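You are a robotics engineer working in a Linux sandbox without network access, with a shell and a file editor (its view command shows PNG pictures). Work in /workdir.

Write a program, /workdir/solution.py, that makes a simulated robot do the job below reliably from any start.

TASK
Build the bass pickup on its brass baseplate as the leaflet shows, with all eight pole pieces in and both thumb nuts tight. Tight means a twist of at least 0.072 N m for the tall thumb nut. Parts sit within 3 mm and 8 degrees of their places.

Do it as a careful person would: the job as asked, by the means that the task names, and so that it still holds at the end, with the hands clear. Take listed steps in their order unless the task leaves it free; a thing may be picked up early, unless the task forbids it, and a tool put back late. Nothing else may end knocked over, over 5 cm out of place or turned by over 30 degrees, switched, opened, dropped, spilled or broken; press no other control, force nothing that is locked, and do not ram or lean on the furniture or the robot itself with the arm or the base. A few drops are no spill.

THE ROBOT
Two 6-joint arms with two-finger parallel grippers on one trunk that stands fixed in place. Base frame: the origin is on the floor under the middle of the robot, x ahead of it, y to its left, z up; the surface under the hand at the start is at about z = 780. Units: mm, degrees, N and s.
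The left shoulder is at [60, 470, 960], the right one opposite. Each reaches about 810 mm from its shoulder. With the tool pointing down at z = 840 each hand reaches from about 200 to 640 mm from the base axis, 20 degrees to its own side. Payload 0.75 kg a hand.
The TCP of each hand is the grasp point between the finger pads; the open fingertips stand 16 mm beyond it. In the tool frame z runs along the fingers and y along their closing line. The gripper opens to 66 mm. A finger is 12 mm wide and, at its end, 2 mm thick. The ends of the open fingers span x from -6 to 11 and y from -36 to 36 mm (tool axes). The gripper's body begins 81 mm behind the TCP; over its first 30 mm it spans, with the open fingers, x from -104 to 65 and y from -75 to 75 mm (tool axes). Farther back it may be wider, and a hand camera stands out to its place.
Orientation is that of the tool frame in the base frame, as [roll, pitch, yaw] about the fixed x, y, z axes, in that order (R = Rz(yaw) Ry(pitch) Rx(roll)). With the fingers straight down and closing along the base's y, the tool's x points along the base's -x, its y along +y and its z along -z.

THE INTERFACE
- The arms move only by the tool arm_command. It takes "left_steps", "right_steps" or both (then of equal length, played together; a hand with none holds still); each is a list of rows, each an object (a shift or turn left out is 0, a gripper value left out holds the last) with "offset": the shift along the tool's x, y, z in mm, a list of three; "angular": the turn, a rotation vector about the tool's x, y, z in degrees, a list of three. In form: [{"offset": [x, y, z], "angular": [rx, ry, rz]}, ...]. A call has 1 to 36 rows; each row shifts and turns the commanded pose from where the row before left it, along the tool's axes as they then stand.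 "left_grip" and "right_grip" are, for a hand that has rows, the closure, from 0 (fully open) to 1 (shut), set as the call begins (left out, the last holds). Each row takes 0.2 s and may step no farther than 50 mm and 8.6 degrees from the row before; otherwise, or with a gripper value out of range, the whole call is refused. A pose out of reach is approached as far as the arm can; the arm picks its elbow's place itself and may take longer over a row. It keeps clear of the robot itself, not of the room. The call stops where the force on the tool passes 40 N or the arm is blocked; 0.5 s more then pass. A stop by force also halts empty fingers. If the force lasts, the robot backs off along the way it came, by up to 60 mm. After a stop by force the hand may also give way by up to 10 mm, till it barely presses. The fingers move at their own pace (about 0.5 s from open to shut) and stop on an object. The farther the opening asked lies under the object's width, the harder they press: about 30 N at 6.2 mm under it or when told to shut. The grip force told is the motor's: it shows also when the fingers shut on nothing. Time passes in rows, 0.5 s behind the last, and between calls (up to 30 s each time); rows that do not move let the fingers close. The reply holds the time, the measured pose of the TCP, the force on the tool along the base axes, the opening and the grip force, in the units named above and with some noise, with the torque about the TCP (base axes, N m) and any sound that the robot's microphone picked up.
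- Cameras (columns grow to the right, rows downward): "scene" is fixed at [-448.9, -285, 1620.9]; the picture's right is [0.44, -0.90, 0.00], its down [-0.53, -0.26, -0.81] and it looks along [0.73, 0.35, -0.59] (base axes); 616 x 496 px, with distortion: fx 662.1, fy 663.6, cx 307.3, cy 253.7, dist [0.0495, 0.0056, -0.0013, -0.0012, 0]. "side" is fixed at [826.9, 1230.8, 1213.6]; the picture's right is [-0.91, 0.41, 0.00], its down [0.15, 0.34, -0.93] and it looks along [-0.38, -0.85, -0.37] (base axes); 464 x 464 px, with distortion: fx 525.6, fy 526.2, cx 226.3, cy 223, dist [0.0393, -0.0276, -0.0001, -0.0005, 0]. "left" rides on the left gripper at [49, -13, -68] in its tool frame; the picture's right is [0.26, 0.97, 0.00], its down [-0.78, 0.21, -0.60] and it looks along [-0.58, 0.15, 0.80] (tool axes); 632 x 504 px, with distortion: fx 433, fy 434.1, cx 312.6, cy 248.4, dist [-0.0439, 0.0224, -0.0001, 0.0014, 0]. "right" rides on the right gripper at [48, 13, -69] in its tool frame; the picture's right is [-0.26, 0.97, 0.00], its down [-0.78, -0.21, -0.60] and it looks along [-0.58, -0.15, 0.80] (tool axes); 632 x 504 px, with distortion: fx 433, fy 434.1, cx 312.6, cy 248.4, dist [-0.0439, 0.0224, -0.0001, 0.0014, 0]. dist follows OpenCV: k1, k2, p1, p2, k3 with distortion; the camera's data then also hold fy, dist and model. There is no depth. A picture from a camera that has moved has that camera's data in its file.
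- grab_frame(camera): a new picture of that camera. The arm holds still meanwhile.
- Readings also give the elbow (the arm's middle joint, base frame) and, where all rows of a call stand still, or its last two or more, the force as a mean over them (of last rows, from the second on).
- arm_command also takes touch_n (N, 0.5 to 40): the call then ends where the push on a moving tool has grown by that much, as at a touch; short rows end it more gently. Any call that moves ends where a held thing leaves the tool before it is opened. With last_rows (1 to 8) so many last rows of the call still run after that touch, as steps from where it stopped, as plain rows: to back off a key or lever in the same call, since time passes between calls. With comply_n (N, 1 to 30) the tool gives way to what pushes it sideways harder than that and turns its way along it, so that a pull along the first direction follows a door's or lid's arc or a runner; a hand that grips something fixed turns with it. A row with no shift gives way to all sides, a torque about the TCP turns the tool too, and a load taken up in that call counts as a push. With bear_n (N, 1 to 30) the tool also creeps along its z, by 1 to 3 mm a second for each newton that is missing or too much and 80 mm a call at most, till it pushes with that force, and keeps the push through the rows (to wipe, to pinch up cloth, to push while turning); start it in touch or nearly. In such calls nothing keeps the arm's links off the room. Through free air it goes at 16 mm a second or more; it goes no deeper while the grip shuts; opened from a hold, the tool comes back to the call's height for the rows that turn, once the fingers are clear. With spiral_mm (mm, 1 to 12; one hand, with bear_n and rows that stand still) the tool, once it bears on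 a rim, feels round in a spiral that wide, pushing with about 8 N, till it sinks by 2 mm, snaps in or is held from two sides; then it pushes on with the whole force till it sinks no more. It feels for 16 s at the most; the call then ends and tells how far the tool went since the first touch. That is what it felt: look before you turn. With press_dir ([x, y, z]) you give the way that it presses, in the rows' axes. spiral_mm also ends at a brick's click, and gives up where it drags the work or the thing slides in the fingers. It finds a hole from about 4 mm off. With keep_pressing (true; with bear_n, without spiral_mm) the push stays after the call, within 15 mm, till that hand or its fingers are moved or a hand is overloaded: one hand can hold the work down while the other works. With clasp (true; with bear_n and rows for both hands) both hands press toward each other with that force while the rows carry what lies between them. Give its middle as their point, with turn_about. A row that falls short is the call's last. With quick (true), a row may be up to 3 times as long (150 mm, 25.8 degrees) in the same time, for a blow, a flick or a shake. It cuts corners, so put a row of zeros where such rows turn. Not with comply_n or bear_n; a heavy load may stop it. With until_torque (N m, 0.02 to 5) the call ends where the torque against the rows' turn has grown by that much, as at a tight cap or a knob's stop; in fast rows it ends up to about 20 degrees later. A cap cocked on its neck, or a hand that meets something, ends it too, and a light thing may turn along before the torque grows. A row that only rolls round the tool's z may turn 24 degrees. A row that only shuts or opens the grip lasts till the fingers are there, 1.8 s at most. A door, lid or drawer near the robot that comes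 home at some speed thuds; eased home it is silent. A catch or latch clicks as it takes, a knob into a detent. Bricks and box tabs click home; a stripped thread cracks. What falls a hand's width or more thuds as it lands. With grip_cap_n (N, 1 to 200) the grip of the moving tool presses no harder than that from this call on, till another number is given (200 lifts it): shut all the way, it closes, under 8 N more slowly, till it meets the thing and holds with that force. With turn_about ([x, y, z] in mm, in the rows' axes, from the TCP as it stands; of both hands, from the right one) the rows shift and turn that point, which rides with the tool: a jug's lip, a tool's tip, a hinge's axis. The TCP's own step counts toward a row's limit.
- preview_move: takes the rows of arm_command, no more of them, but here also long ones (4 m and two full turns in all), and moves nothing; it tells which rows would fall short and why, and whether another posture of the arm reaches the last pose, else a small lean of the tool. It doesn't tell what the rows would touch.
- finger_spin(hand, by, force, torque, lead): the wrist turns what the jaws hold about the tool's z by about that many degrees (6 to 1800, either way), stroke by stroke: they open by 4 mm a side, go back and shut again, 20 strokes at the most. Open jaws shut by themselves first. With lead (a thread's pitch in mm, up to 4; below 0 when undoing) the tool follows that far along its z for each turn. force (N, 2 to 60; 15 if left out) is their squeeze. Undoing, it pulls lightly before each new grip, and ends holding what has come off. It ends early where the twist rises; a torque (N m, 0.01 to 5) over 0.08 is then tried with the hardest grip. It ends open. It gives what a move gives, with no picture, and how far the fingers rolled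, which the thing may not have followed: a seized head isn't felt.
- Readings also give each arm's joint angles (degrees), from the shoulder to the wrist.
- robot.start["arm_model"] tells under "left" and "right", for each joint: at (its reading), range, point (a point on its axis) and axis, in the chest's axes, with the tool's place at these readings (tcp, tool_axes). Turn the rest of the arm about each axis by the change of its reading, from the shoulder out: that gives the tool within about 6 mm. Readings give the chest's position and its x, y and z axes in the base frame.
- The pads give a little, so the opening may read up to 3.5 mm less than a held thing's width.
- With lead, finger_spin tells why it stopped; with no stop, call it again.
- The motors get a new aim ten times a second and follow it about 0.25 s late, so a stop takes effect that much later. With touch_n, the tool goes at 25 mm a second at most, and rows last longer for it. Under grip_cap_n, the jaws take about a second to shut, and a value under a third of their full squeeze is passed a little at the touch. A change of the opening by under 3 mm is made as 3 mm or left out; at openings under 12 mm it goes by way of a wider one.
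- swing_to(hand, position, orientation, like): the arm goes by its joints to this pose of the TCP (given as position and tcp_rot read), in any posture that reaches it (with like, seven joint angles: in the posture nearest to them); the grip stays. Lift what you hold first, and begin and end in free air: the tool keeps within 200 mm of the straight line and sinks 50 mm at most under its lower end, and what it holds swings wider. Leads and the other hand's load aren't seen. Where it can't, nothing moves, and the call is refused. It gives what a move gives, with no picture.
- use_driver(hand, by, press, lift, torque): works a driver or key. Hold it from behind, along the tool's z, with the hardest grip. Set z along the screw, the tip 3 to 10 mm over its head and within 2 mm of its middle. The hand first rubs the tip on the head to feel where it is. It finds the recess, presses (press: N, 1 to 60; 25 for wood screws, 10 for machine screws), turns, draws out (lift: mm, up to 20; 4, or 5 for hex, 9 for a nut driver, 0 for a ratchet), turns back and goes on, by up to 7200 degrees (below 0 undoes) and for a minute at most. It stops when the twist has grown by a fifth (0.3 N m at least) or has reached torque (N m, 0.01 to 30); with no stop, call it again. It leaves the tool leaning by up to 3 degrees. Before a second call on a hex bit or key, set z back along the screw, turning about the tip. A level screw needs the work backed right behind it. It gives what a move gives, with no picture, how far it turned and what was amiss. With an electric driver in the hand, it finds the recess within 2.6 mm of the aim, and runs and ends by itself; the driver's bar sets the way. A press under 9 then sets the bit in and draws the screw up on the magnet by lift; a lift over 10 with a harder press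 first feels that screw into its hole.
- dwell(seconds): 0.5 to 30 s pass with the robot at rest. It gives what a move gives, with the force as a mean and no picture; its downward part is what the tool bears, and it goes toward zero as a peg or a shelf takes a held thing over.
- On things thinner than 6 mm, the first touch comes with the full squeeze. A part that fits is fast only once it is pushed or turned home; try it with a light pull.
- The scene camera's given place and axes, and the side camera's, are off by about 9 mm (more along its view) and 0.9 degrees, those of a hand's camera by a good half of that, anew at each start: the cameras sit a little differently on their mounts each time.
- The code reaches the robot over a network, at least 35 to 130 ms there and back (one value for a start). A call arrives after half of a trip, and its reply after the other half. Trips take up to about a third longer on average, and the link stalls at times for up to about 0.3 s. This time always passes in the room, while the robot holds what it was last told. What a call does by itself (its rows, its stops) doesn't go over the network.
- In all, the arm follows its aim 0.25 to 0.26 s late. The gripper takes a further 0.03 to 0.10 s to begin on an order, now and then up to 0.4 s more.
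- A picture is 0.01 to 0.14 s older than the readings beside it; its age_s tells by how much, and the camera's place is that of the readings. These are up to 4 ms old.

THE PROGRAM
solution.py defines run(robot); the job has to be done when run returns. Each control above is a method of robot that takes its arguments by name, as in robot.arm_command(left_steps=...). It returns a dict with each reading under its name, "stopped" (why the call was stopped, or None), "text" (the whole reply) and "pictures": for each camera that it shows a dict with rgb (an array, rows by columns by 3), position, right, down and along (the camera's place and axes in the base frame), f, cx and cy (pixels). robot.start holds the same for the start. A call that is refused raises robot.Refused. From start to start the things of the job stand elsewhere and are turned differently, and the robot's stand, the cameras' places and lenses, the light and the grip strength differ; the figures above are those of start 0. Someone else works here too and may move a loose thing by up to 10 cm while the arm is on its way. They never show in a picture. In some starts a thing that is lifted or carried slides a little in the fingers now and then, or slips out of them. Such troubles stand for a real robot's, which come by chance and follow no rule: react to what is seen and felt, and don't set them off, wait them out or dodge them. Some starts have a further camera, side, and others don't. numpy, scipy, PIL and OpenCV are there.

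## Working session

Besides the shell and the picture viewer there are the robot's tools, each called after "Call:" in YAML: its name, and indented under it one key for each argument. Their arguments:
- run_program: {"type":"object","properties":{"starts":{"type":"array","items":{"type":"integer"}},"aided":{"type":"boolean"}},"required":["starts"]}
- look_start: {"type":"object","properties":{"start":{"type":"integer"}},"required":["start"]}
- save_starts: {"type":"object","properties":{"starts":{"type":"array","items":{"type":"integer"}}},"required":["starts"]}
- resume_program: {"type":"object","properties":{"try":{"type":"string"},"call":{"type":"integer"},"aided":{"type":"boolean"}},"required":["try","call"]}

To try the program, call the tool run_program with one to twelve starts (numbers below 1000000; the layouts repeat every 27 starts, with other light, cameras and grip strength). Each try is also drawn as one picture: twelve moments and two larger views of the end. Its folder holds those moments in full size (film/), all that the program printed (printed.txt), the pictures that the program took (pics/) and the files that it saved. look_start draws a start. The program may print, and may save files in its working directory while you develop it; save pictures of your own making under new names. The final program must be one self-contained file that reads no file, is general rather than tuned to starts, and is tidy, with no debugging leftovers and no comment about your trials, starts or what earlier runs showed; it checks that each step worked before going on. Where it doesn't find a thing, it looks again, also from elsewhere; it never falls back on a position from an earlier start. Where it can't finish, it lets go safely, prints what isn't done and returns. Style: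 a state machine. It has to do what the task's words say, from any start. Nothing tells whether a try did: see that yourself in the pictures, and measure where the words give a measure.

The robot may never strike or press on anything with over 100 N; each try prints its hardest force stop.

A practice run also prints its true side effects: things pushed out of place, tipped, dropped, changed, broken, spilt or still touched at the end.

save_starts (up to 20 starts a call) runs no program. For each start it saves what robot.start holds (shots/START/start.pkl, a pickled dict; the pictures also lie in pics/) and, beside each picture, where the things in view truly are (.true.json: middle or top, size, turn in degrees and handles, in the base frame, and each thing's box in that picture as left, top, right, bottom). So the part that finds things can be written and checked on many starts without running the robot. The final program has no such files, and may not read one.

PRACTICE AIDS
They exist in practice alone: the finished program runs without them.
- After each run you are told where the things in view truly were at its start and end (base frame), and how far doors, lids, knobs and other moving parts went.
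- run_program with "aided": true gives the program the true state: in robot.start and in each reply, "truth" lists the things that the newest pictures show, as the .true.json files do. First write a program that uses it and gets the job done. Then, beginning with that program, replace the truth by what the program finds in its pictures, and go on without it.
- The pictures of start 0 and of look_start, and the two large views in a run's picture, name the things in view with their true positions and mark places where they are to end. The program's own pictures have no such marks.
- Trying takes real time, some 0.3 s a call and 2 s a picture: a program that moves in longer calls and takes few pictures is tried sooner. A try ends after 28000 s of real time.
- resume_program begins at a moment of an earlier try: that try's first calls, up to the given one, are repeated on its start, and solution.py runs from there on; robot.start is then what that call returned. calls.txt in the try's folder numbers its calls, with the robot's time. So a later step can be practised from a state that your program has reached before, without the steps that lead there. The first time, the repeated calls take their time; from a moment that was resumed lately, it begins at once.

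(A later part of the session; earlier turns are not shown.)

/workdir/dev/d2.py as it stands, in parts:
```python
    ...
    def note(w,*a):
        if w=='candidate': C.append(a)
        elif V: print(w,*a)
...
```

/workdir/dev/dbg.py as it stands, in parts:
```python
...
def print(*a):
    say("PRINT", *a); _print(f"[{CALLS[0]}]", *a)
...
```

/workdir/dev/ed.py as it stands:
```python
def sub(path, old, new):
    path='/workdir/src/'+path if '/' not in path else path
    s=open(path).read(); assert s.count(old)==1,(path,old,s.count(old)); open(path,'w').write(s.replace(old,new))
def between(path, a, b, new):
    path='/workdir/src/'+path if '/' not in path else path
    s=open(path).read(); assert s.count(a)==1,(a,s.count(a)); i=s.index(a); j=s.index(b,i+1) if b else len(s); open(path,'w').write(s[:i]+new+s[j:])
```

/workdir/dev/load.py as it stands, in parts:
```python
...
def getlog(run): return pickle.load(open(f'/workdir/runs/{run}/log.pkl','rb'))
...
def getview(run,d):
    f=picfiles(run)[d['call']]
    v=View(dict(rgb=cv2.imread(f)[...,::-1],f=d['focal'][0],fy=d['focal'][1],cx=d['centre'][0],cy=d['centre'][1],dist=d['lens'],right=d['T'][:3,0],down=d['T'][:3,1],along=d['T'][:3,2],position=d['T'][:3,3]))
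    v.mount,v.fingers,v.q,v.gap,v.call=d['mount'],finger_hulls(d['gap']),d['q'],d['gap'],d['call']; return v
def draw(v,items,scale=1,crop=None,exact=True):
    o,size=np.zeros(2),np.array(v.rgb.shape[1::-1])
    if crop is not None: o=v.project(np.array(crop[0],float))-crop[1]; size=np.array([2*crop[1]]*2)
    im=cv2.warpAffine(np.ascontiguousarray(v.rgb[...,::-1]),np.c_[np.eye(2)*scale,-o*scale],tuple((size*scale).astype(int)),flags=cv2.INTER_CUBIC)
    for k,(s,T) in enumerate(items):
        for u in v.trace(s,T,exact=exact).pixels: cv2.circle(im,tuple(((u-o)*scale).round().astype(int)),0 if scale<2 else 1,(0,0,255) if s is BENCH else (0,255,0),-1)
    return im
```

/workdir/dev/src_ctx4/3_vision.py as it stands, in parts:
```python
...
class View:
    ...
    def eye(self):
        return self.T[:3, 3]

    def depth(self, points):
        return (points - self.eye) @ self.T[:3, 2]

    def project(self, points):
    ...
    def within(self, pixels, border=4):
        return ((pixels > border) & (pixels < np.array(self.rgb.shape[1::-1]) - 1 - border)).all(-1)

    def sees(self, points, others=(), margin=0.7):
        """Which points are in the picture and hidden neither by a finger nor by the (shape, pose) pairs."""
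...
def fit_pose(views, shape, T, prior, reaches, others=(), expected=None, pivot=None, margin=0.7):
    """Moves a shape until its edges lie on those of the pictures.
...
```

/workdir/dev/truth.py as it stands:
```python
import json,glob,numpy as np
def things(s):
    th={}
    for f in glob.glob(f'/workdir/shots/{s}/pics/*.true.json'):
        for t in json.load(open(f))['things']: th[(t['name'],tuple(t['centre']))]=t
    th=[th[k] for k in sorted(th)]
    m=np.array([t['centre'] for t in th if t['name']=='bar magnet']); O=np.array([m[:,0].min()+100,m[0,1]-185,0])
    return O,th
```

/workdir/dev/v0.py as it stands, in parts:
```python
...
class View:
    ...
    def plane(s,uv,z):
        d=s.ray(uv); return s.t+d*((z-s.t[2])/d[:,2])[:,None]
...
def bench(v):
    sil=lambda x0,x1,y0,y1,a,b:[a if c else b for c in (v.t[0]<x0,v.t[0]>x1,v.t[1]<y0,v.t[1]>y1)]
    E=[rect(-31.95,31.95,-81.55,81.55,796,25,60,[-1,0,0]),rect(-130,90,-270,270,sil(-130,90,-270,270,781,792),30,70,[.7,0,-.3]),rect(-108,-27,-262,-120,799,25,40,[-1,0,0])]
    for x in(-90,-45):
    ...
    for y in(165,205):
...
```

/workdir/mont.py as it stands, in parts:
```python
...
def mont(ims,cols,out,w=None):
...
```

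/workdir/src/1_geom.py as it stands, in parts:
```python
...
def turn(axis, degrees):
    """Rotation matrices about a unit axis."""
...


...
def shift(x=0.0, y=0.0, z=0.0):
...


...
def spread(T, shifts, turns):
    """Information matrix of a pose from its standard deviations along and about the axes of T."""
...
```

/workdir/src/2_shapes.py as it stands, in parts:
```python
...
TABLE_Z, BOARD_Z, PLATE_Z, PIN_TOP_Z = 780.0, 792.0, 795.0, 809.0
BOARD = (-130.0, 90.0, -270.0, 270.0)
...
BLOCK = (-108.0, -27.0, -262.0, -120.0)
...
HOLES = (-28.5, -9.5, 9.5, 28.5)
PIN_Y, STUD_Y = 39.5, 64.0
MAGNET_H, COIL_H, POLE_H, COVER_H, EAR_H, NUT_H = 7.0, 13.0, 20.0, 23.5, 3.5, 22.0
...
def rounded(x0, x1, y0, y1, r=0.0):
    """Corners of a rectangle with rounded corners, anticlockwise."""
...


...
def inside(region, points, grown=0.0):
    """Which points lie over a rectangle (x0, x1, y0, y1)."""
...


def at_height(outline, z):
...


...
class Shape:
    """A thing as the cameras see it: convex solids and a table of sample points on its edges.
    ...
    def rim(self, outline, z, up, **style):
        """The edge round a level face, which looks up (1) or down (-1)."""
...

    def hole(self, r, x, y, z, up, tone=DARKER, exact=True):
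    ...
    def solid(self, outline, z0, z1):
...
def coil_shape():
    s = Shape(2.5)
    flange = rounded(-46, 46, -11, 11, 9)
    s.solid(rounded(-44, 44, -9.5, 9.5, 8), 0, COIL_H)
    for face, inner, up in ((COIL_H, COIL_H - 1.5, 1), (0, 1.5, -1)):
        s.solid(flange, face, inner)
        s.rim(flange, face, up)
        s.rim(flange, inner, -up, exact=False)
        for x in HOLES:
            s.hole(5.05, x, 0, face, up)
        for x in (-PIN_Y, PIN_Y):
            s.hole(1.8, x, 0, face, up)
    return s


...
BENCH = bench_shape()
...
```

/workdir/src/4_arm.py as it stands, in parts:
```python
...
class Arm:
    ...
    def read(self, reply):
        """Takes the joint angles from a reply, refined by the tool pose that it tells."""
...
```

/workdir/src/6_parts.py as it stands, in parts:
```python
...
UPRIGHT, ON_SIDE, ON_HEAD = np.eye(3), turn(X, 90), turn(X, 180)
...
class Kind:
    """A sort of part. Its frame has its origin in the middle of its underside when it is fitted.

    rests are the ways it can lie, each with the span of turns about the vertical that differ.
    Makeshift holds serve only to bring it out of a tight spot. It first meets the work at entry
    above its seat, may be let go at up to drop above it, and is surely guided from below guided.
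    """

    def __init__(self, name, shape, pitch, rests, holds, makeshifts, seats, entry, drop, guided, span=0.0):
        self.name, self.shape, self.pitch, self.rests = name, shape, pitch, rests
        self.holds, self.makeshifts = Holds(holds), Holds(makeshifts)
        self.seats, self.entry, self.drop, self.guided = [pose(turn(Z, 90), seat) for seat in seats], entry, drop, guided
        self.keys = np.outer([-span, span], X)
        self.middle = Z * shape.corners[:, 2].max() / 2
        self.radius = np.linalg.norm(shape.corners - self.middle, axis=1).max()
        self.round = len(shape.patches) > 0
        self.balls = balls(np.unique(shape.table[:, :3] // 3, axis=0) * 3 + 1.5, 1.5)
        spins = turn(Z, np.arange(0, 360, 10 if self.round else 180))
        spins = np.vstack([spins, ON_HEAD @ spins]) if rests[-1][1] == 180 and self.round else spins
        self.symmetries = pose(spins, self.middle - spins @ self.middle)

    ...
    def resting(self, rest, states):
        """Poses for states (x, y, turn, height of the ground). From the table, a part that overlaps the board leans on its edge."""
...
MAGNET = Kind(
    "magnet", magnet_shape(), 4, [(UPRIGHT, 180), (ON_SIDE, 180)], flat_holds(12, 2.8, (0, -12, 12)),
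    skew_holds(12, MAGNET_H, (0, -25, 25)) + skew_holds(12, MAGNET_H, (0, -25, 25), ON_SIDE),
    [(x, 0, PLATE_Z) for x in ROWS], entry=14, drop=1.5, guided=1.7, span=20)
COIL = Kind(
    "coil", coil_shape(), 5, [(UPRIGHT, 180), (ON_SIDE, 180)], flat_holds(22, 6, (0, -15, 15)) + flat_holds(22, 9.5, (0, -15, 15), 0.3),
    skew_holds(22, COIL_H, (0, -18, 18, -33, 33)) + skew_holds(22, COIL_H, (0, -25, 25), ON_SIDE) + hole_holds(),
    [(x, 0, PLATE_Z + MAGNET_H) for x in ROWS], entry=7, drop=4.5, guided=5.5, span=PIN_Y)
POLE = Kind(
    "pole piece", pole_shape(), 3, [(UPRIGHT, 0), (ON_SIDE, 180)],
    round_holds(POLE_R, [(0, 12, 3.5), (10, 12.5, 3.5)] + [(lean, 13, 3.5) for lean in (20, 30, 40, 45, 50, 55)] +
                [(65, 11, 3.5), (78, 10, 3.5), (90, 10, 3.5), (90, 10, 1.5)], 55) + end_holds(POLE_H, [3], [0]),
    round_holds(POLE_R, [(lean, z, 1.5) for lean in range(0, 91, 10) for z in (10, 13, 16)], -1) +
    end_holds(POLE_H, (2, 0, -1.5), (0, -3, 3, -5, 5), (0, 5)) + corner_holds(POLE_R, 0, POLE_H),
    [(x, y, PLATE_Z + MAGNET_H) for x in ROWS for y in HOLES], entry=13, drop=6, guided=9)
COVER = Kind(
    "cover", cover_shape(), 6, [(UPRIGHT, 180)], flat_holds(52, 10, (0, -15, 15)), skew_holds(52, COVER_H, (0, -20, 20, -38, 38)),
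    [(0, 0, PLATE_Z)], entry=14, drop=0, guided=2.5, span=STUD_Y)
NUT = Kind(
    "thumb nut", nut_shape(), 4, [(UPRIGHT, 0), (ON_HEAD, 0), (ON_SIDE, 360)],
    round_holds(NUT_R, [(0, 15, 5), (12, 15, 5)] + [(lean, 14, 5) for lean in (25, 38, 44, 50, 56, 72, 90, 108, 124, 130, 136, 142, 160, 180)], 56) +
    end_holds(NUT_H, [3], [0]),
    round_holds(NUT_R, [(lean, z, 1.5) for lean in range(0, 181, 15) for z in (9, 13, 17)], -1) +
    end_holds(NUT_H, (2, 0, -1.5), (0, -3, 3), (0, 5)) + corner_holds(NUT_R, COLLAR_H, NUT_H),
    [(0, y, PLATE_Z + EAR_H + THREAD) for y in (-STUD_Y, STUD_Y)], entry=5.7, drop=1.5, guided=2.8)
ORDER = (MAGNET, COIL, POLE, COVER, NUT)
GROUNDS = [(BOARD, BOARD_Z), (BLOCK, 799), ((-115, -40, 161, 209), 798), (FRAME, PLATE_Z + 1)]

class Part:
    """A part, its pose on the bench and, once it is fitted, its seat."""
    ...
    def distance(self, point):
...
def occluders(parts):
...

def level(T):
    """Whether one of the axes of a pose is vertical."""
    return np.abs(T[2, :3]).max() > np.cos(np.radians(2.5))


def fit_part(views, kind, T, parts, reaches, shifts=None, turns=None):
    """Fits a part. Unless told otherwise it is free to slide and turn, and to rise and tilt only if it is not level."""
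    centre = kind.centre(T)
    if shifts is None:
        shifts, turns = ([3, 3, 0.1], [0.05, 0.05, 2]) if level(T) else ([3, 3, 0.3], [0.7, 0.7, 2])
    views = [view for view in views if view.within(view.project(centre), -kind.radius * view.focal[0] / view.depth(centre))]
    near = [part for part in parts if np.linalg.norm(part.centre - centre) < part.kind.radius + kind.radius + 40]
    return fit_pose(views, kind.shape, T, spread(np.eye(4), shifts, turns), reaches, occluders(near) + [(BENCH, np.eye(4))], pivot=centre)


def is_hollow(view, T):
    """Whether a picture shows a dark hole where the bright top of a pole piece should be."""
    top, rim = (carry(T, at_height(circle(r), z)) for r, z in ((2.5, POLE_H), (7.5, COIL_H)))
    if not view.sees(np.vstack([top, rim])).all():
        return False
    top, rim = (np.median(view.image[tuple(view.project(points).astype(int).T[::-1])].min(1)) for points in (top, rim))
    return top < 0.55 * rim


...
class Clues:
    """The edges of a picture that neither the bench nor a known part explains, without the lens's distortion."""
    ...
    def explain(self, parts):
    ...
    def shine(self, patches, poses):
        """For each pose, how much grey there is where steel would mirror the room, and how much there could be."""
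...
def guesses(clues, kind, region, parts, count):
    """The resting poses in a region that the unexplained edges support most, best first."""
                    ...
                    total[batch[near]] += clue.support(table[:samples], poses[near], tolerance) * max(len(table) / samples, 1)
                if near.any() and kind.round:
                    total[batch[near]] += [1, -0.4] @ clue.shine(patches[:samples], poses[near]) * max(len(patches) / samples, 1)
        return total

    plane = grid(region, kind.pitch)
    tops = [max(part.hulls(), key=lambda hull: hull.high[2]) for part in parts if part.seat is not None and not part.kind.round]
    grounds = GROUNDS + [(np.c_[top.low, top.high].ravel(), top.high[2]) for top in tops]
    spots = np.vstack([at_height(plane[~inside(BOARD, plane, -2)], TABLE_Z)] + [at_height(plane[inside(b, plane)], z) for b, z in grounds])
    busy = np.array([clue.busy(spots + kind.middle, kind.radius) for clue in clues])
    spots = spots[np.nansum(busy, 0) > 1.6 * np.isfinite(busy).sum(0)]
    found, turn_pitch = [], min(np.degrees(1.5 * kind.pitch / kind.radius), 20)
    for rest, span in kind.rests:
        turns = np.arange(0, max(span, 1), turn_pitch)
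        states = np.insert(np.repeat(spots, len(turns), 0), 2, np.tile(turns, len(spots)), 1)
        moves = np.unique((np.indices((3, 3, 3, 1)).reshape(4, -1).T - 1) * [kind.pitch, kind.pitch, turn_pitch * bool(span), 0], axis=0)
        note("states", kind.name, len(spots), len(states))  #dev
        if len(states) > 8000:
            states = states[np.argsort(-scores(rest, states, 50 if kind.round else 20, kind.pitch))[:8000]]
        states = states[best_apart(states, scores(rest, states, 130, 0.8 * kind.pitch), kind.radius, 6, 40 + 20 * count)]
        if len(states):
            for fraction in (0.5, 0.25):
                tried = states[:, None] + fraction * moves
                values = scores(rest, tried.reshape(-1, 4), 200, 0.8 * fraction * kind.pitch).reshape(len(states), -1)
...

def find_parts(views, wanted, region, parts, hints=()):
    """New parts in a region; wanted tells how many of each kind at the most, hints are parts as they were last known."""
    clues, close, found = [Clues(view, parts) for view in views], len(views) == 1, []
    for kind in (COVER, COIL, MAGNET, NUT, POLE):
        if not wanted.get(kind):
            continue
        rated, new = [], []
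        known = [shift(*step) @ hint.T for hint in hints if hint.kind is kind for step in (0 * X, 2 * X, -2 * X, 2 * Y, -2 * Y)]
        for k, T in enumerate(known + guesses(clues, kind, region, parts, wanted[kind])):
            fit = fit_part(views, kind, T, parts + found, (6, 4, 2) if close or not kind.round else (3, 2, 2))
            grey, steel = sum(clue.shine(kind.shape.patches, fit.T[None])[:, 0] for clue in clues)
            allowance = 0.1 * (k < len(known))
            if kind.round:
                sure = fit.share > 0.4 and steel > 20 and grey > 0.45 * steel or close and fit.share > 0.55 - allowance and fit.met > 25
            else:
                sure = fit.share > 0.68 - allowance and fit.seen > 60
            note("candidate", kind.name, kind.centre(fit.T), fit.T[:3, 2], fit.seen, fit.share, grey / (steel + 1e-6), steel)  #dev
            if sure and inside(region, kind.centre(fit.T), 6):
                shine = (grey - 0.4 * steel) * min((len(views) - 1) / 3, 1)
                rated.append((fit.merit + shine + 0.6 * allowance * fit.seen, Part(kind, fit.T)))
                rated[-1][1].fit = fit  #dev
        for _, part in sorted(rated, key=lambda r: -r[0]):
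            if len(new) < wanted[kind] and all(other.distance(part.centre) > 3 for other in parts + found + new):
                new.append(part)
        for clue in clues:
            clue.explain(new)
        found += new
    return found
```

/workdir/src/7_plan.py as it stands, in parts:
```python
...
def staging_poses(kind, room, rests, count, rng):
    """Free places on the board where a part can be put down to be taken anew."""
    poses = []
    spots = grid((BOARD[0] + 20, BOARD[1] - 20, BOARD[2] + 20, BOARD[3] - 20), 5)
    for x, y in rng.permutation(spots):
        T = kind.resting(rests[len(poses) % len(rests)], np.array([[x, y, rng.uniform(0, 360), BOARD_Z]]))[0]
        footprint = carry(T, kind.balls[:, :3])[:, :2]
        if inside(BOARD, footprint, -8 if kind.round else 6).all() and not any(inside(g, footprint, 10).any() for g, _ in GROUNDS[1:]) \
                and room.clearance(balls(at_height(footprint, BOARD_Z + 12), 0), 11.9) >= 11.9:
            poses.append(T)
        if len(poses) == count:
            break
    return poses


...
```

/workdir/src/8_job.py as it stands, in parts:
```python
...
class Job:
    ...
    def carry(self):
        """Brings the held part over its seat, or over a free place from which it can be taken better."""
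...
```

```bash
cd /workdir; python - <<'EOF'
exec(open('dev/ed.py').read())
between('6_parts.py','def level(T):','def is_hollow','''def fit_part(views, kind, T, parts, reaches, shifts=None, turns=None):
    """Fits a part. Unless told otherwise it is free to slide and turn, and to rise and tilt only if it may be propped up."""
    centre = kind.centre(T)
    if shifts is None:
        brink = inside(BOARD, centre, kind.radius / 4) and not inside(BOARD, centre, -kind.radius / 8)
        level = np.abs(T[2, :3]).max() > np.cos(np.radians(2.5)) and not brink
        shifts, turns = ([3, 3, 0.1], [0.05, 0.05, 2]) if level else ([3, 3, 0.3 * len(views)], [0.5 * len(views)] * 2 + [2])
    views = [view for view in views if view.within(view.project(centre), -kind.radius * view.focal[0] / view.depth(centre))]
    near = [part for part in parts if np.linalg.norm(part.centre - centre) < part.kind.radius + kind.radius + 40]
    return fit_pose(views, kind.shape, T, spread(np.eye(4), shifts, turns), reaches, occluders(near) + [(BENCH, np.eye(4))], pivot=centre)


''')
sub('6_parts.py','''    spots = np.vstack([at_height(plane[~inside(BOARD, plane, -2)], TABLE_Z)] + [at_height(plane[inside(b, plane)], z) for b, z in grounds])
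''','''    spots = np.vstack([at_height(plane[~inside(BOARD, plane, -kind.radius / 4)], TABLE_Z), at_height(plane[inside(BOARD, plane, kind.radius / 4)], BOARD_Z)] +
                      [at_height(plane[inside(ground, plane)], z) for ground, z in grounds])
''')
sub('6_parts.py','''    spots = spots[np.nansum(busy, 0) > 1.6 * np.isfinite(busy).sum(0)]
    found, turn_pitch = [], min(np.degrees(1.5 * kind.pitch / kind.radius), 20)
    for rest, span in kind.rests:
''','''    spots = spots[np.nansum(busy, 0) > 1.6 * np.isfinite(busy).sum(0)]
    by_wall = spots[(spots[:, 2] == TABLE_Z) & inside(BOARD, spots, kind.radius + 3) & ~inside(BOARD, spots, 3)]
    searches = [(rest, span, spots) for rest, span in kind.rests] + [(turn(X, tilt), 360, by_wall) for tilt in kind.props]
    found, turn_pitch = [], min(np.degrees(1.5 * kind.pitch / kind.radius), 20)
    for rest, span, spots in searches:
''')
sub('6_parts.py','''GROUNDS = [(BOARD, BOARD_Z), (BLOCK, 799)''','''GROUNDS = [(BLOCK, 799)''')
sub('7_plan.py','GROUNDS[1:]','GROUNDS')
sub('6_parts.py','''    rests are the ways it can lie, each with the span of turns about the vertical that differ.
''','''    rests are the ways it can lie, each with the span of turns about the vertical that differ;
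    props are tilts at which it can lean on the side of the board.
''')
sub('6_parts.py','''entry, drop, guided, span=0.0):
        self.name, self.shape, self.pitch, self.rests = name, shape, pitch, rests
''','''entry, drop, guided, span=0.0, props=()):
        self.name, self.shape, self.pitch, self.rests, self.props = name, shape, pitch, rests, props
''')
sub('6_parts.py','entry=13, drop=6, guided=9)','entry=13, drop=6, guided=9, props=(30, 55))')
sub('6_parts.py','entry=5.7, drop=1.5, guided=2.8)','entry=5.7, drop=1.5, guided=2.8, props=(40, 60, 125))')
between('6_parts.py','def find_parts(',None,'''def is_sunk(kind, T):
    """Whether a flat part at this pose would pass through the bench."""
    spine = carry(T, kind.middle + np.outer(np.linspace(-0.7, 0.7, 15), kind.radius * X))
    return not kind.round and any(hull.distance(spine).min() < -1 for hull in BENCH.hulls)


def find_parts(views, wanted, region, parts, hints=(), lenience=0.0):
    """New parts in a region; wanted tells how many of each kind at the most, hints are parts as they were last known."""
    clues, close, found = [Clues(view, parts) for view in views], len(views) == 1, []

    def rate(kind, T, trust):
        """A candidate's worth and pose, as a list that is empty if the pictures do not bear it out."""
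        fit = fit_part(views, kind, T, parts + found, (6, 4, 2) if close else (3, 2, 2) if kind.round else (9, 6, 4, 2))
        grey, steel = sum(clue.shine(kind.shape.patches, fit.T[None])[:, 0] for clue in clues)
        share = fit.share + trust + lenience
        if kind.round:
            sure = share > 0.4 and steel > 20 and grey > 0.45 * steel or close and share > 0.55 and fit.met > 25
        else:
            sure = share > 0.68 and fit.seen > 60
        note("candidate", kind.name, kind.centre(fit.T), fit.T[:3, 2], fit.seen, fit.share, grey / (steel + 1e-6), steel)  #dev
        if not sure or is_sunk(kind, fit.T) or not inside(region, kind.centre(fit.T), 6):
            return []
        return [(fit.merit + (grey - 0.4 * steel) * min((len(views) - 1) / 3, 1) + 0.4 * trust * fit.seen, fit)]

    for kind in (kind for kind in (COVER, COIL, MAGNET, NUT, POLE) if wanted.get(kind)):
        steps = np.outer([0, -2, 2], X).tolist() + np.outer([-2, 2], Y).tolist() + np.outer([-7, 7], X).tolist() * (kind is MAGNET)
        rated = [r for hint in hints if hint.kind is kind for step in steps for r in rate(kind, hint.T @ shift(*step), 0.15)]
        if not (close and rated and max(rated, key=lambda r: r[0])[1].share > 0.8):
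            rated += [r for T in guesses(clues, kind, region, parts, wanted[kind]) for r in rate(kind, T, 0)]
        new = []
        for _, fit in sorted(rated, key=lambda r: -r[0]):
            if len(new) < wanted[kind] and all(other.distance(kind.centre(fit.T)) > 3 for other in parts + found + new):
                new.append(Part(kind, fit.T))
                new[-1].fit = fit  #dev
        for clue in clues:
            clue.explain(new)
        found += new
    return found
''')
EOF
export OPENBLAS_NUM_THREADS=1; (timeout 280 python dev/d2.py 014_start7 013_start18 013_start16 006_start20 006_start17 > /tmp/a.txt &) ; timeout 280 python dev/d2.py 013_start1 013_start11 006_start9 013_start4 006_start19 ; sleep 10; cat /tmp/a.txt
```

```text
== 013_start1 12 views 14 parts, cpu 30.9
   magnet max 0.8  0.94/935 0.90/814 | rivals 0.53/777* 0.63/495 0.64/360 0.51/453
   coil max 1.4 MISSING 0.95/1422 | rivals 0.51/663* 0.39/666 0.35/730 0.36/757
   pole piece max 0.7  0.89/514g0.67/270 0.78/481g0.55/252 0.80/428g0.67/220 0.80/490g0.64/240 0.81/390g0.61/213 0.83/471g0.65/235 0.86/461g0.68/256 0.74/417g0.61/540 | rivals
   cover max 0.8  0.88/1502 | rivals
   thumb nut max 0.4  0.79/799g0.53/1261 0.82/618g0.70/901 | rivals 0.64/707g0.67/888* 0.64/784g0.51/1237*
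== 013_start11 11 views 15 parts, cpu 22.3
   magnet max 0.8  0.94/662 0.87/652 | rivals 0.62/633* 0.50/626* 0.49/313 0.41/629*
   coil max 1.1  0.93/1060 0.98/889 | rivals 0.69/817* 0.58/1054* 0.46/383 0.45/383
   WRONG pole piece [102.59  83.5  791.17] [ 3.59 -2.5   1.17] tilt 27 vs 0 0.72/377g0.66/267
   pole piece max 3.6 MISSING 0.82/284g0.81/196 0.85/291g0.75/142 0.75/295g0.69/174 0.77/438g0.45/202 0.66/426g0.56/217 0.69/242g0.52/132 0.69/190g0.68/80 | rivals 0.59/393g0.68/239* 0.50/157g0.62/105*
   cover max 1.4  0.86/1140 | rivals 0.51/1031*
   thumb nut max 1.0  0.77/620g0.70/981 0.83/347g0.47/656 | rivals 0.74/477g0.63/973* 0.53/506g0.54/1083* 0.43/436g0.63/837* 0.67/417g0.42/686*
== 006_start9 12 views 15 parts, cpu 27.6
   magnet max 1.0  0.91/873 0.84/760 | rivals 0.51/724* 0.57/755* 0.40/837* 0.96/54
   coil max 1.3  0.93/1115 0.91/1094 | rivals 0.60/1052* 0.59/1166*
   pole piece max 0.4  0.72/470g0.81/281 0.74/390g0.83/217 0.85/440g0.71/209 0.81/393g0.67/215 0.70/338g0.72/444 0.78/349g0.61/154 0.82/240g0.63/130 0.65/264g0.67/422 | rivals
   cover max 1.0  0.90/1091 | rivals
   thumb nut max 1.0  0.76/577g0.72/972 0.72/341g0.81/838 | rivals 0.72/515g0.68/965* 0.45/339g0.77/848* 0.46/362g0.72/844*
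== 013_start4 12 views 15 parts, cpu 31.8
   magnet max 1.0  0.88/999 0.90/987 | rivals 0.59/932* 0.59/972* 0.42/267 0.58/43
   coil max 1.3  0.93/1145 0.88/1012 | rivals 0.62/1084* 0.61/1193* 0.58/637 0.46/1038*
   pole piece max 0.5  0.80/533g0.68/278 0.82/508g0.69/247 0.85/462g0.73/190 0.82/427g0.78/216 0.73/375g0.69/233 0.88/342g0.74/147 0.80/396g0.51/224 0.69/367g0.58/175 | rivals 0.58/367g0.66/195* 0.48/369g0.64/149*
   cover max 0.6  0.90/1501 | rivals
   thumb nut max 1.1  0.78/369g0.81/707 0.84/532g0.57/990 | rivals 0.55/473g0.74/768* 0.59/479g0.75/564* 0.67/553g0.53/1000* 0.54/278g0.78/645*
== 006_start19 12 views 15 parts, cpu 24.3
   magnet max 0.6  0.91/627 0.82/638 | rivals 0.44/607* 0.54/647* 0.45/629* 0.62/52
   coil max 0.9  0.88/956 0.79/812 | rivals 0.55/1008* 0.56/918* 0.37/952* 0.49/769*
   pole piece max 0.4  0.77/421g0.83/262 0.63/462g0.80/300 0.77/397g0.82/238 0.74/393g0.87/235 0.73/254g0.77/430 0.73/233g0.78/437 0.76/349g0.67/446 0.79/291g0.72/169 | rivals 0.55/262g0.71/307* 0.52/139g0.58/369 0.49/303g0.39/197* 0.41/341g0.49/435
   cover max 0.6  0.89/1641 | rivals 0.53/1753*
   thumb nut max 1.2  0.85/388g0.77/613 0.72/477g0.74/713 | rivals 0.67/392g0.71/620* 0.66/409g0.68/682* 0.43/473g0.71/767* 0.52/443g0.52/700*
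== 014_start7 12 views 15 parts, cpu 30.3
   magnet max 1.0  0.92/654 0.92/758 | rivals 0.57/717* 0.47/17 0.51/666 0.58/38
   coil max 1.5  0.99/924 0.90/675 | rivals 0.71/820* 0.71/920* 0.55/967* 0.50/904*
   pole piece max 0.5  0.86/433g0.56/211 0.75/341g0.60/202 0.85/439g0.47/210 0.83/419g0.51/195 0.78/309g0.68/198 0.72/312g0.66/197 0.89/239g0.79/118 0.76/374g0.67/240 | rivals 0.63/363g0.72/228* 0.64/363g0.61/236* 0.47/237g0.74/133* 0.45/250g0.49/118*
   cover max 0.7  0.93/1075 | rivals 0.58/1036*
   thumb nut max 1.0  0.78/698g0.62/1038 0.80/572g0.70/863 | rivals 0.64/763g0.57/1097* 0.69/511g0.61/871* 0.61/774g0.40/816*
== 013_start18 12 views 15 parts, cpu 30.6
   magnet max 0.9  0.88/963 0.88/950 | rivals 0.69/467 0.53/284 0.98/129 1.00/96
   coil max 1.2  0.95/1278 0.96/1240 | rivals 0.67/1206* 0.64/1159* 0.75/124 0.54/185
   WRONG pole piece [ 105.68 -115.41  790.25] [ 2.68 -3.41  0.25] tilt 27 vs 0 0.66/174g0.70/92
   pole piece max 3.4 MISSING 0.79/550g0.66/323 0.76/312g0.71/182 0.74/532g0.67/291 0.73/338g0.73/194 0.61/353g0.67/535 0.64/248g0.71/448 0.66/170g0.64/98 | rivals 0.49/166g0.73/90* 0.45/176g0.68/97* 0.26/180g0.02/19 0.47/375g0.54/406*
   cover max 0.6  0.87/1279 | rivals
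   WRONG thumb nut [-143.05   13.63  792.14] [-0.05  0.63  1.14] tilt 49 vs 56 0.77/457g0.54/817
   thumb nut max 1.1 MISSING 0.73/855g0.68/1445 | rivals 0.72/712g0.63/1443* 0.54/646g0.47/571* 0.52/952g0.52/1161* 0.52/593g0.44/929*
== 013_start16 13 views 14 parts, cpu 35.9
   magnet max 0.9  0.86/1275 0.91/954 | rivals 0.59/288 0.57/245 0.49/910* 0.60/83
   coil max 1.5  0.94/1554 0.99/1070 | rivals 0.60/1495* 0.80/823* 0.44/452 0.53/184
   pole piece max 0.6 MISSING 0.77/623g0.72/316 0.78/667g0.70/323 0.83/633g0.63/356 0.77/475g0.53/234 0.81/496g0.48/265 0.71/303g0.67/477 0.70/217g0.58/327 | rivals 0.54/99g0.54/49
   cover max 1.1  0.88/1305 | rivals
   thumb nut max 1.0  0.80/1124g0.68/1989 0.77/467g0.56/809 | rivals 0.63/1145g0.61/1988* 0.71/382g0.52/791* 0.59/375g0.50/665*Traceback (most recent call last):
  File "/workdir/dev/d2.py", line 10, in <module>
    views=[getview(run,d) for d in [e for e in getlog(run) if e[0]=='survey'][0][2]]
                                   ~~~~~~~~~~~~~~~~~~~~~~~~~~~~~~~~~~~~~~~~~~^^^
IndexError: list index out of range
```

```bash
cd /workdir; python - <<'EOF'
exec(open('dev/ed.py').read())
sub('6_parts.py',', props=(30, 55))',')')
sub('6_parts.py','''        brink = inside(BOARD, centre, kind.radius / 4) and not inside(BOARD, centre, -kind.radius / 8)
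''','''        brink = not kind.round and inside(BOARD, centre, kind.radius / 4) and not inside(BOARD, centre, -kind.radius / 8)
''')
EOF
export OPENBLAS_NUM_THREADS=1; (timeout 280 python dev/d2.py -v 013_start16 | grep "pole" > /tmp/a.txt &) ; timeout 280 python dev/d2.py -v 013_start1 | grep coil ; sleep 8; cat /tmp/a.txt; python tab.py 1 16 | grep -i "coil\|pole"; cat dev/h3.py
```

```text
states coil 7988 159760
states coil 7988 159760
       coil [-80.02  70.04 799.4 ] [-0.02  0.04  1.4 ] tilt 0/0 0.95/1422 True
       coil [112.23 151.61 791.  ] [ 1.23 -0.39 -0.  ] tilt 90/90 0.58/613 False
       coil [112.81 135.26 791.07] [  1.81 -16.74   0.07] tilt 90/90 0.51/663 False
       coil [-164.34  296.11  790.87] [-84.34 226.11  -7.13] tilt 90/0 0.39/666 False
       coil [-164.33  271.91  790.93] [-84.33 201.91  -7.07] tilt 90/0 0.35/730 False
       coil [-164.27  243.52  790.92] [-84.27 173.52  -7.08] tilt 90/0 0.36/757 False
       coil [111.57 188.48 790.95] [ 0.57 36.48 -0.05] tilt 90/90 0.36/559 False
       coil [  89.64 -254.45  802.8 ] [ 169.64 -324.45    4.8 ] tilt 49/0 0.28/446 False
       coil [  81.77 -249.97  810.98] [ 161.77 -319.97   12.98] tilt 133/0 0.27/507 False
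   coil max 1.4 MISSING 0.95/1422 | rivals 0.51/663* 0.39/666 0.35/730 0.36/757
states pole piece 3721 3721
states pole piece 3721 33489
       pole piece [-100.94  101.01  802.32] [0.06 0.01 0.32] tilt 0/0 0.77/623g0.72/316 True
       pole piece [ 52.19  34.1  802.43] [0.19 0.1  0.43] tilt 0/0 0.78/667g0.70/323 True
       pole piece [  -7.88 -106.1   802.43] [ 0.12 -0.1   0.43] tilt 0/0 0.83/633g0.63/356 True
       pole piece [   9.24 -150.05  802.44] [ 0.24 -0.05  0.44] tilt 0/0 0.77/475g0.53/234 True
       pole piece [-126.1  -130.    802.43] [-0.1   0.    0.43] tilt 0/0 0.81/496g0.48/265 True
       pole piece [-129.33 -223.09  802.32] [-0.33 -0.09  0.32] tilt 0/0 0.79/336g0.23/177 False
       pole piece [103.37  92.43 784.9 ] [ 0.37  0.43 -0.1 ] tilt 90/90 0.71/303g0.67/477 True
       pole piece [ -31.46 -283.58  784.85] [-0.46 -0.58 -0.15] tilt 90/90 0.70/217g0.58/327 True
       pole piece [ -31.48 -283.51  784.83] [-0.48 -0.51 -0.17] tilt 90/90 0.70/219g0.57/331 False
   pole piece max 0.6 MISSING 0.77/623g0.72/316 0.78/667g0.70/323 0.83/633g0.63/356 0.77/475g0.53/234 0.81/496g0.48/265 0.71/303g0.67/477 0.70/217g0.58/327 | rivals
   pickup coil [300.0, 100.0, 798.0] [92.0, 22.0, 13.0] -116.0 0 [792.0, 805.0] 
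   pickup coil [491.0, 182.0, 791.0] [92.0, 22.0, 13.0] -86.0 90 [780.0, 802.0] 
   pole piece [244.0, 32.0, 790.0] [10.0, 10.0, 20.0] 18.0 0 [780.0, 800.0] 
   pole piece [295.0, -50.0, 802.0] [10.0, 10.0, 20.0] 110.0 0 [792.0, 812.0] 
   pole piece [314.0, -238.0, 802.0] [10.0, 10.0, 20.0] -179.0 0 [792.0, 812.0] 
   pole piece [373.0, -79.0, 802.0] [10.0, 10.0, 20.0] 137.0 0 [792.0, 812.0] 
   pole piece [450.0, -120.0, 802.0] [10.0, 10.0, 20.0] 161.0 0 [792.0, 812.0] 
   pole piece [455.0, -27.0, 802.0] [10.0, 10.0, 20.0] -30.0 0 [792.0, 812.0] 
   pole piece [460.0, -79.0, 802.0] [10.0, 10.0, 20.0] -160.0 0 [792.0, 812.0] 
   pole piece [489.0, -126.0, 785.0] [10.0, 10.0, 20.0] 94.0 90 [778.0, 791.0] 
   pickup coil [298.0, 74.0, 798.0] [92.0, 22.0, 13.0] -89.0 0 [792.0, 805.0] 
   pickup coil [464.0, -20.0, 798.0] [92.0, 22.0, 13.0] 0.0 0 [792.0, 805.0] 
   pole piece [251.0, -143.0, 802.0] [10.0, 10.0, 20.0] 107.0 0 [792.0, 812.0] 
   pole piece [254.0, -50.0, 802.0] [10.0, 10.0, 20.0] -101.0 0 [792.0, 812.0] 
   pole piece [279.0, 181.0, 802.0] [10.0, 10.0, 20.0] -13.0 0 [792.0, 812.0] 
   pole piece [349.0, -203.0, 785.0] [10.0, 10.0, 20.0] 180.0 90 [779.0, 790.0] 
   pole piece [372.0, -26.0, 802.0] [10.0, 10.0, 20.0] -96.0 0 [792.0, 812.0] 
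   pole piece [389.0, -70.0, 802.0] [10.0, 10.0, 20.0] 121.0 0 [792.0, 812.0] 
   pole piece [432.0, 114.0, 802.0] [10.0, 10.0, 20.0] 140.0 0 [792.0, 812.0] 
   pole piece [483.0, 172.0, 785.0] [10.0, 10.0, 20.0] 90.0 90 [779.0, 790.0] 
exec(open('dev/load.py').read())
# survey crops: run:x,y,z,r
ims=[]
for a in sys.argv[1:]:
    run,c=a.split(':'); run=run.replace('s','_start'); *c,r=map(float,c.split(',')); c=np.array(c)
    views=[getview(run,d) for d in [e for e in getlog(run) if e[0]=='survey'][0][2]]
    views=sorted([v for v in views if v.sees(c[None],occluders([]))[0]],key=lambda v:v.depth(c))[:6]
    for v in views:
        p=int(r*v.focal[0]/v.depth(c)); ims.append(draw(v,[],150/p,(c,p))[:298,:298])
    ims+=[ims[0]*0]*(6-len(views))
mont(ims,6,'v/a.png',298)
```

```bash
cd /workdir; cat > dev/h4.py <<'EOF'
exec(open('dev/load.py').read())
run='013_start1'
views=[getview(run,d) for d in [e for e in getlog(run) if e[0]=='survey'][0][2]]
T=COIL.resting(ON_SIDE,np.array([[111.5,152,-86,780.]]))[0]
f=fit_part(views,COIL,T,[],(9,6,4,2)); c=COIL.centre(f.T); print(c,f.share,f.seen)
ims=[]
for v in views:
    if v.sees(c[None],occluders([]))[0]:
        p=int(55*v.focal[0]/v.depth(c)); ims+=[draw(v,[],230/p,(c,p))[:456,:456],draw(v,[(COIL.shape,f.T)],230/p,(c,p))[:456,:456]]
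mont(ims[:8],4,'v/a.png',456)
EOF
python dev/h4.py
```

```text
[112.35 151.6  791.01] 0.5889070146818923 613
```

View /workdir/v/a.png

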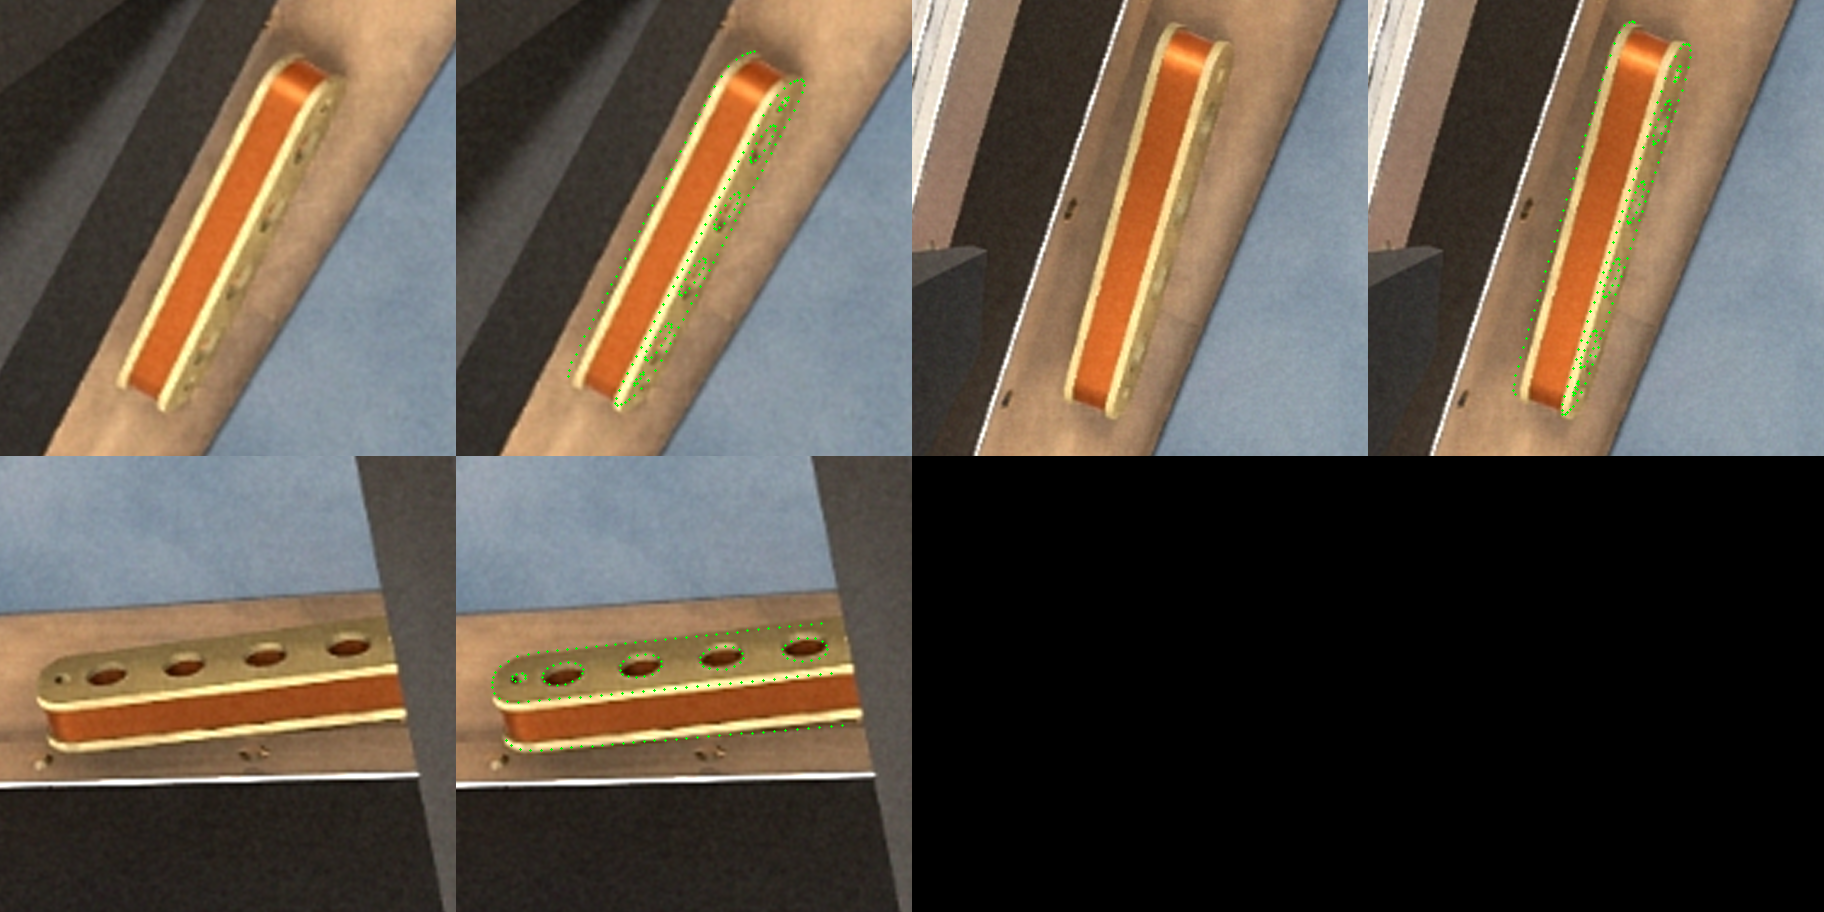

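```bash
cd /workdir; cat > dev/h5.py <<'EOF'
exec(open('dev/load.py').read())
run='013_start1'
views=[getview(run,d) for d in [e for e in getlog(run) if e[0]=='survey'][0][2]]
def shape(t,H=13,ex=True):
    s = Shape(2.5)
    flange = rounded(-46, 46, -11, 11, 9)
    s.solid(rounded(-44, 44, -9.5, 9.5, 8), 0, H)
    for face, inner, up in ((H, H - t, 1), (0, t, -1)):
        s.solid(flange, face, inner)
        s.rim(flange, face, up)
        s.rim(flange, inner, -up, exact=ex)
        for x in HOLES:
            s.hole(5.05, x, 0, face, up)
        for x in (-PIN_Y, PIN_Y):
            s.hole(1.8, x, 0, face, up)
    return s
for t,H,ex in ((1.5,13,0),(1.5,13,1),(2,13,1),(2.5,13,1),(2,13.5,1),(2,14,1),(2.5,14,1)):
    COIL.shape=shape(t,H,ex); out=[]
    for rest,st in ((ON_SIDE,[111.,152,-86,780.]),(ON_SIDE,[112.3,152,-86,780.]),(ON_SIDE,[109.5,152,-86,780.]),(UPRIGHT,[-80,70,-116,792.])):
        T=COIL.resting(rest,np.array([st]))[0]
        f=fit_part(views,COIL,T,[],(9,6,4,2)); out+=[COIL.centre(f.T),'%.2f/%d'%(f.share,f.seen)]
    print(t,H,ex,*out)
EOF
python dev/h5.py
```

```text
1.5 13 0 [111.7  151.67 791.07] 0.64/615 [112.5  151.53 791.03] 0.60/613 [111.39 151.75 791.24] 0.75/615 [-80.02  70.04 799.4 ] 0.95/1422
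1.5 13 1 [111.51 151.74 791.17] 0.71/860 [112.37 151.54 790.97] 0.58/858 [111.41 151.78 791.21] 0.77/859 [-80.03  70.05 799.54] 0.92/2041
2 13 1 [111.37 151.77 791.26] 0.81/859 [112.14 151.68 790.99] 0.59/859 [111.37 151.77 791.26] 0.81/859 [-80.02  70.03 799.52] 0.91/2039
2.5 13 1 [111.39 151.77 791.25] 0.79/859 [111.42 151.74 791.24] 0.77/859 [111.39 151.77 791.25] 0.79/859 [-80.    70.04 799.51] 0.87/2038
2 13.5 1 [111.78 151.86 791.11] 0.81/859 [112.4  151.77 790.99] 0.58/861 [111.78 151.87 791.12] 0.81/859 [-80.01  70.03 799.14] 0.89/2038
2 14 1 [112.37 151.91 791.17] 0.57/859 [112.4  151.88 791.19] 0.56/859 [112.32 151.94 791.13] 0.58/860 [-80.01  70.04 798.75] 0.87/2040
2.5 14 1 [112.04 151.9  791.08] 0.76/860 [112.05 151.89 791.08] 0.76/860 [112.04 151.93 791.08] 0.76/860 [-80.    70.02 798.72] 0.85/2038
```

```bash
cd /workdir; python - <<'EOF'
exec(open('dev/ed.py').read())
sub('2_shapes.py','((COIL_H, COIL_H - 1.5, 1), (0, 1.5, -1))','((COIL_H, COIL_H - 2.1, 1), (0, 2.1, -1))')
sub('6_parts.py','''        grey, steel = sum(clue.shine(kind.shape.patches, fit.T[None])[:, 0] for clue in clues)
        share = fit.share + trust + lenience
        if kind.round:
            sure = share > 0.4 and steel > 20 and grey > 0.45 * steel or close and share > 0.55 and fit.met > 25
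''','''        if not kind.round and not trust and 0.5 < fit.share < 0.8:
            fit = max([fit] + [fit_part(views, kind, shift(*step) @ fit.T, parts + found, (3, 2)) for step in JOGS[1:]], key=lambda f: f.merit)
        grey, steel = sum(clue.shine(kind.shape.patches, fit.T[None])[:, 0] for clue in clues)
        share = fit.share + trust + lenience
        if kind.round:
            sure = share > 0.4 and steel > 20 and grey > 0.45 * steel or share > (0.55 if close else 0.66) and fit.met > (25 if close else 100)
''')
sub('6_parts.py','''        steps = np.outer([0, -2, 2], X).tolist() + np.outer([-2, 2], Y).tolist() + np.outer([-7, 7], X).tolist() * (kind is MAGNET)
        rated = [r for hint in hints if hint.kind is kind for step in steps for r in rate(kind, hint.T @ shift(*step), 0.15)]
''','''        known = [hint.T @ shift(slid) for hint in hints if hint.kind is kind for slid in ((0, -7, 7) if kind is MAGNET else (0,))]
        rated = [r for T in known for step in JOGS[:5 if close else 1] for r in rate(kind, shift(*step) @ T, 0.15)]
''')
sub('6_parts.py','''def is_sunk(kind, T):''','''JOGS = 1.8 * np.array([0 * X, X, -X, Y, -Y])


def is_sunk(kind, T):''')
EOF
export OPENBLAS_NUM_THREADS=1; (timeout 560 python dev/d2.py 013_start{3,5,7,12,13,14,15,16,18} 014_start0 > /tmp/a.txt &) ; timeout 560 python dev/d2.py 013_start{1,11} 012_start{10,19} 006_start{1,3,10,17,18} 014_start5 > /tmp/b.txt; sleep 20; cat /tmp/a.txt /tmp/b.txt | grep "==\|WRONG\|MISSING\|Error" | cut -c1-200
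```

```text
== 013_start1 12 views 14 parts, cpu 31.7
   coil max 1.4 MISSING 0.95/1422 | rivals 0.56/669* 0.39/666 0.35/730 0.36/757
== 013_start11 11 views 15 parts, cpu 22.8Traceback (most recent call last):
  File "/workdir/dev/d2.py", line 10, in <module>
    views=[getview(run,d) for d in [e for e in getlog(run) if e[0]=='survey'][0][2]]
                                   ~~~~~~~~~~~~~~~~~~~~~~~~~~~~~~~~~~~~~~~~~~^^^
IndexError: list index out of range
```

```bash
cd /workdir; for f in runs/*/log.pkl; do python -c "
import pickle,sys
try:
    L=pickle.load(open('$f','rb'))
    if any(e[0]=='survey' for e in L): print('$f'.split('/')[1],end=' ')
except Exception as e: pass"; done; echo; cat /tmp/a.txt | head; pgrep -fa d2.py; export OPENBLAS_NUM_THREADS=1;  timeout 280 python dev/d2.py -v 013_start1 | grep coil
```

```text
006_start1 006_start10 006_start19 006_start3 006_start9 009_start11 009_start12 009_start5 013_start1 013_start11 013_start12 013_start13 013_start14 013_start15 013_start16 013_start18 013_start3 013_start4 013_start5 013_start7 014_start0 014_start11 014_start5 014_start7 
7934 timeout 560 python dev/d2.py 013_start3 013_start5 013_start7 013_start12 013_start13 013_start14 013_start15 013_start16 013_start18 014_start0
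states coil 7988 159760
states coil 7988 159760
       coil [-80.02  70.04 799.4 ] [-0.02  0.04  1.4 ] tilt 0/0 0.95/1422 True
       coil [111.92 151.5  791.01] [ 0.92 -0.5   0.01] tilt 90/90 0.59/616 False
       coil [112.84 132.98 791.21] [  1.84 -19.02   0.21] tilt 90/90 0.56/669 False
       coil [-164.34  296.11  790.87] [-84.34 226.11  -7.13] tilt 90/0 0.39/666 False
       coil [-164.33  271.91  790.93] [-84.33 201.91  -7.07] tilt 90/0 0.35/730 False
       coil [-164.27  243.52  790.92] [-84.27 173.52  -7.08] tilt 90/0 0.36/757 False
       coil [111.57 188.48 790.95] [ 0.57 36.48 -0.05] tilt 90/90 0.36/559 False
       coil [  89.64 -254.45  802.8 ] [ 169.64 -324.45    4.8 ] tilt 49/0 0.28/446 False
       coil [  81.07 -247.6   806.89] [ 161.07 -317.6     8.89] tilt 118/0 0.24/446 False
   coil max 1.4 MISSING 0.95/1422 | rivals 0.56/669* 0.39/666 0.35/730 0.36/757
```

```bash
cd /workdir; sleep 100; cat /tmp/a.txt | grep "==\|WRONG\|MISSING\|Error" | cut -c1-200; cat dev/d5.py dev/d6.py
```

```text
exec(open('dev/load.py').read())
KIND={k.name:k for k in ORDER}
def note(w,*a):
    if w=='seated': print('   seated best %.2f/%d first %.2f/%d'%(a[1].share,a[1].seen,a[2].share,a[2].seen), difference(a[0].T,a[1].T).round(1),end='')
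for run in sys.argv[1:]:
    L=getlog(run); V={e[1]:e[2] for e in L if e[0]=='view'}; TR={e[1]:e[2] for e in L if e[0]=='truth'}; O,_=things(int(run.split('start')[1])); seated=[]
    for e in L:
        if e[0]!='seen': continue
        k=KIND[e[2]]; v=getview(run,V[e[1]]); p=Part(k,e[3]); t0=time.time()
        tr=min([np.array(t['centre'])-O for t in TR[e[1]] if t['name'].split()[-1]==k.name.split()[-1]] or [np.zeros(3)],key=lambda c:np.linalg.norm(c-p.centre))
        if abs(p.centre[0])<12 and abs(p.centre[1])<65:
            if k is NUT: p.T=shift(z=THREAD)@p.T
            print(e[1],k.name,'truth',(tr-p.centre).round(),end=''); p.seat=0; print(" NONE"*(fit_seated([v],p,seated) is None),end="")
            if k is POLE:
                for dy in (-19,19):
                    q=Part(k,shift(y=dy)@p.T)
                    if abs(q.T[1,3])<30 and all(np.linalg.norm(s.centre-q.centre)>3 for s in seated): print('\n      absent',end=''); print(" NONE"*(fit_seated([v],q,seated+[p]) is None),end="")
            if k is not NUT: p.T=e[4]; seated.append(p)
            print()
        elif k.round:
            f=find_parts([v],{k:1},around(p.centre,15),seated,[p])
            print(e[1],k.name,'truth',(tr-p.centre).round(),*( [(f[0].centre-p.centre).round(1),'ang %.0f'%angle(f[0].T[:3,2],p.T[:3,2]),'%.2f/%d'%(f[0].fit.share,f[0].fit.seen)] if f else ['NONE']),'%.1fs'%(time.time()-t0))
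exec(open('dev/load.py').read())
KIND={k.name:k for k in ORDER}
def note(w,*a):
    if w=='candidate': print('     ',(a[1]-p.centre).round(1),a[2].round(2),'%.2f/%d g %.2f/%d'%(a[4],a[3],a[5],a[6]))
for a in sys.argv[1:]:
    run,cs=a.split(':'); run=run.replace('s','_start')
    V={e[1]:e[2] for e in getlog(run) if e[0]=='view'}; H={e[1]:e for e in getlog(run) if e[0]=='seen'}
    for c in map(int,cs.split(',')):
        e=H[c]; k=KIND[e[2]]; v=getview(run,V[c]); p=Part(k,e[3]); print(a,c)
        f=find_parts([v],{k:1},around(p.centre,15),[],[p]); print('  ->',[(x.centre-p.centre).round(1) for x in f])
```

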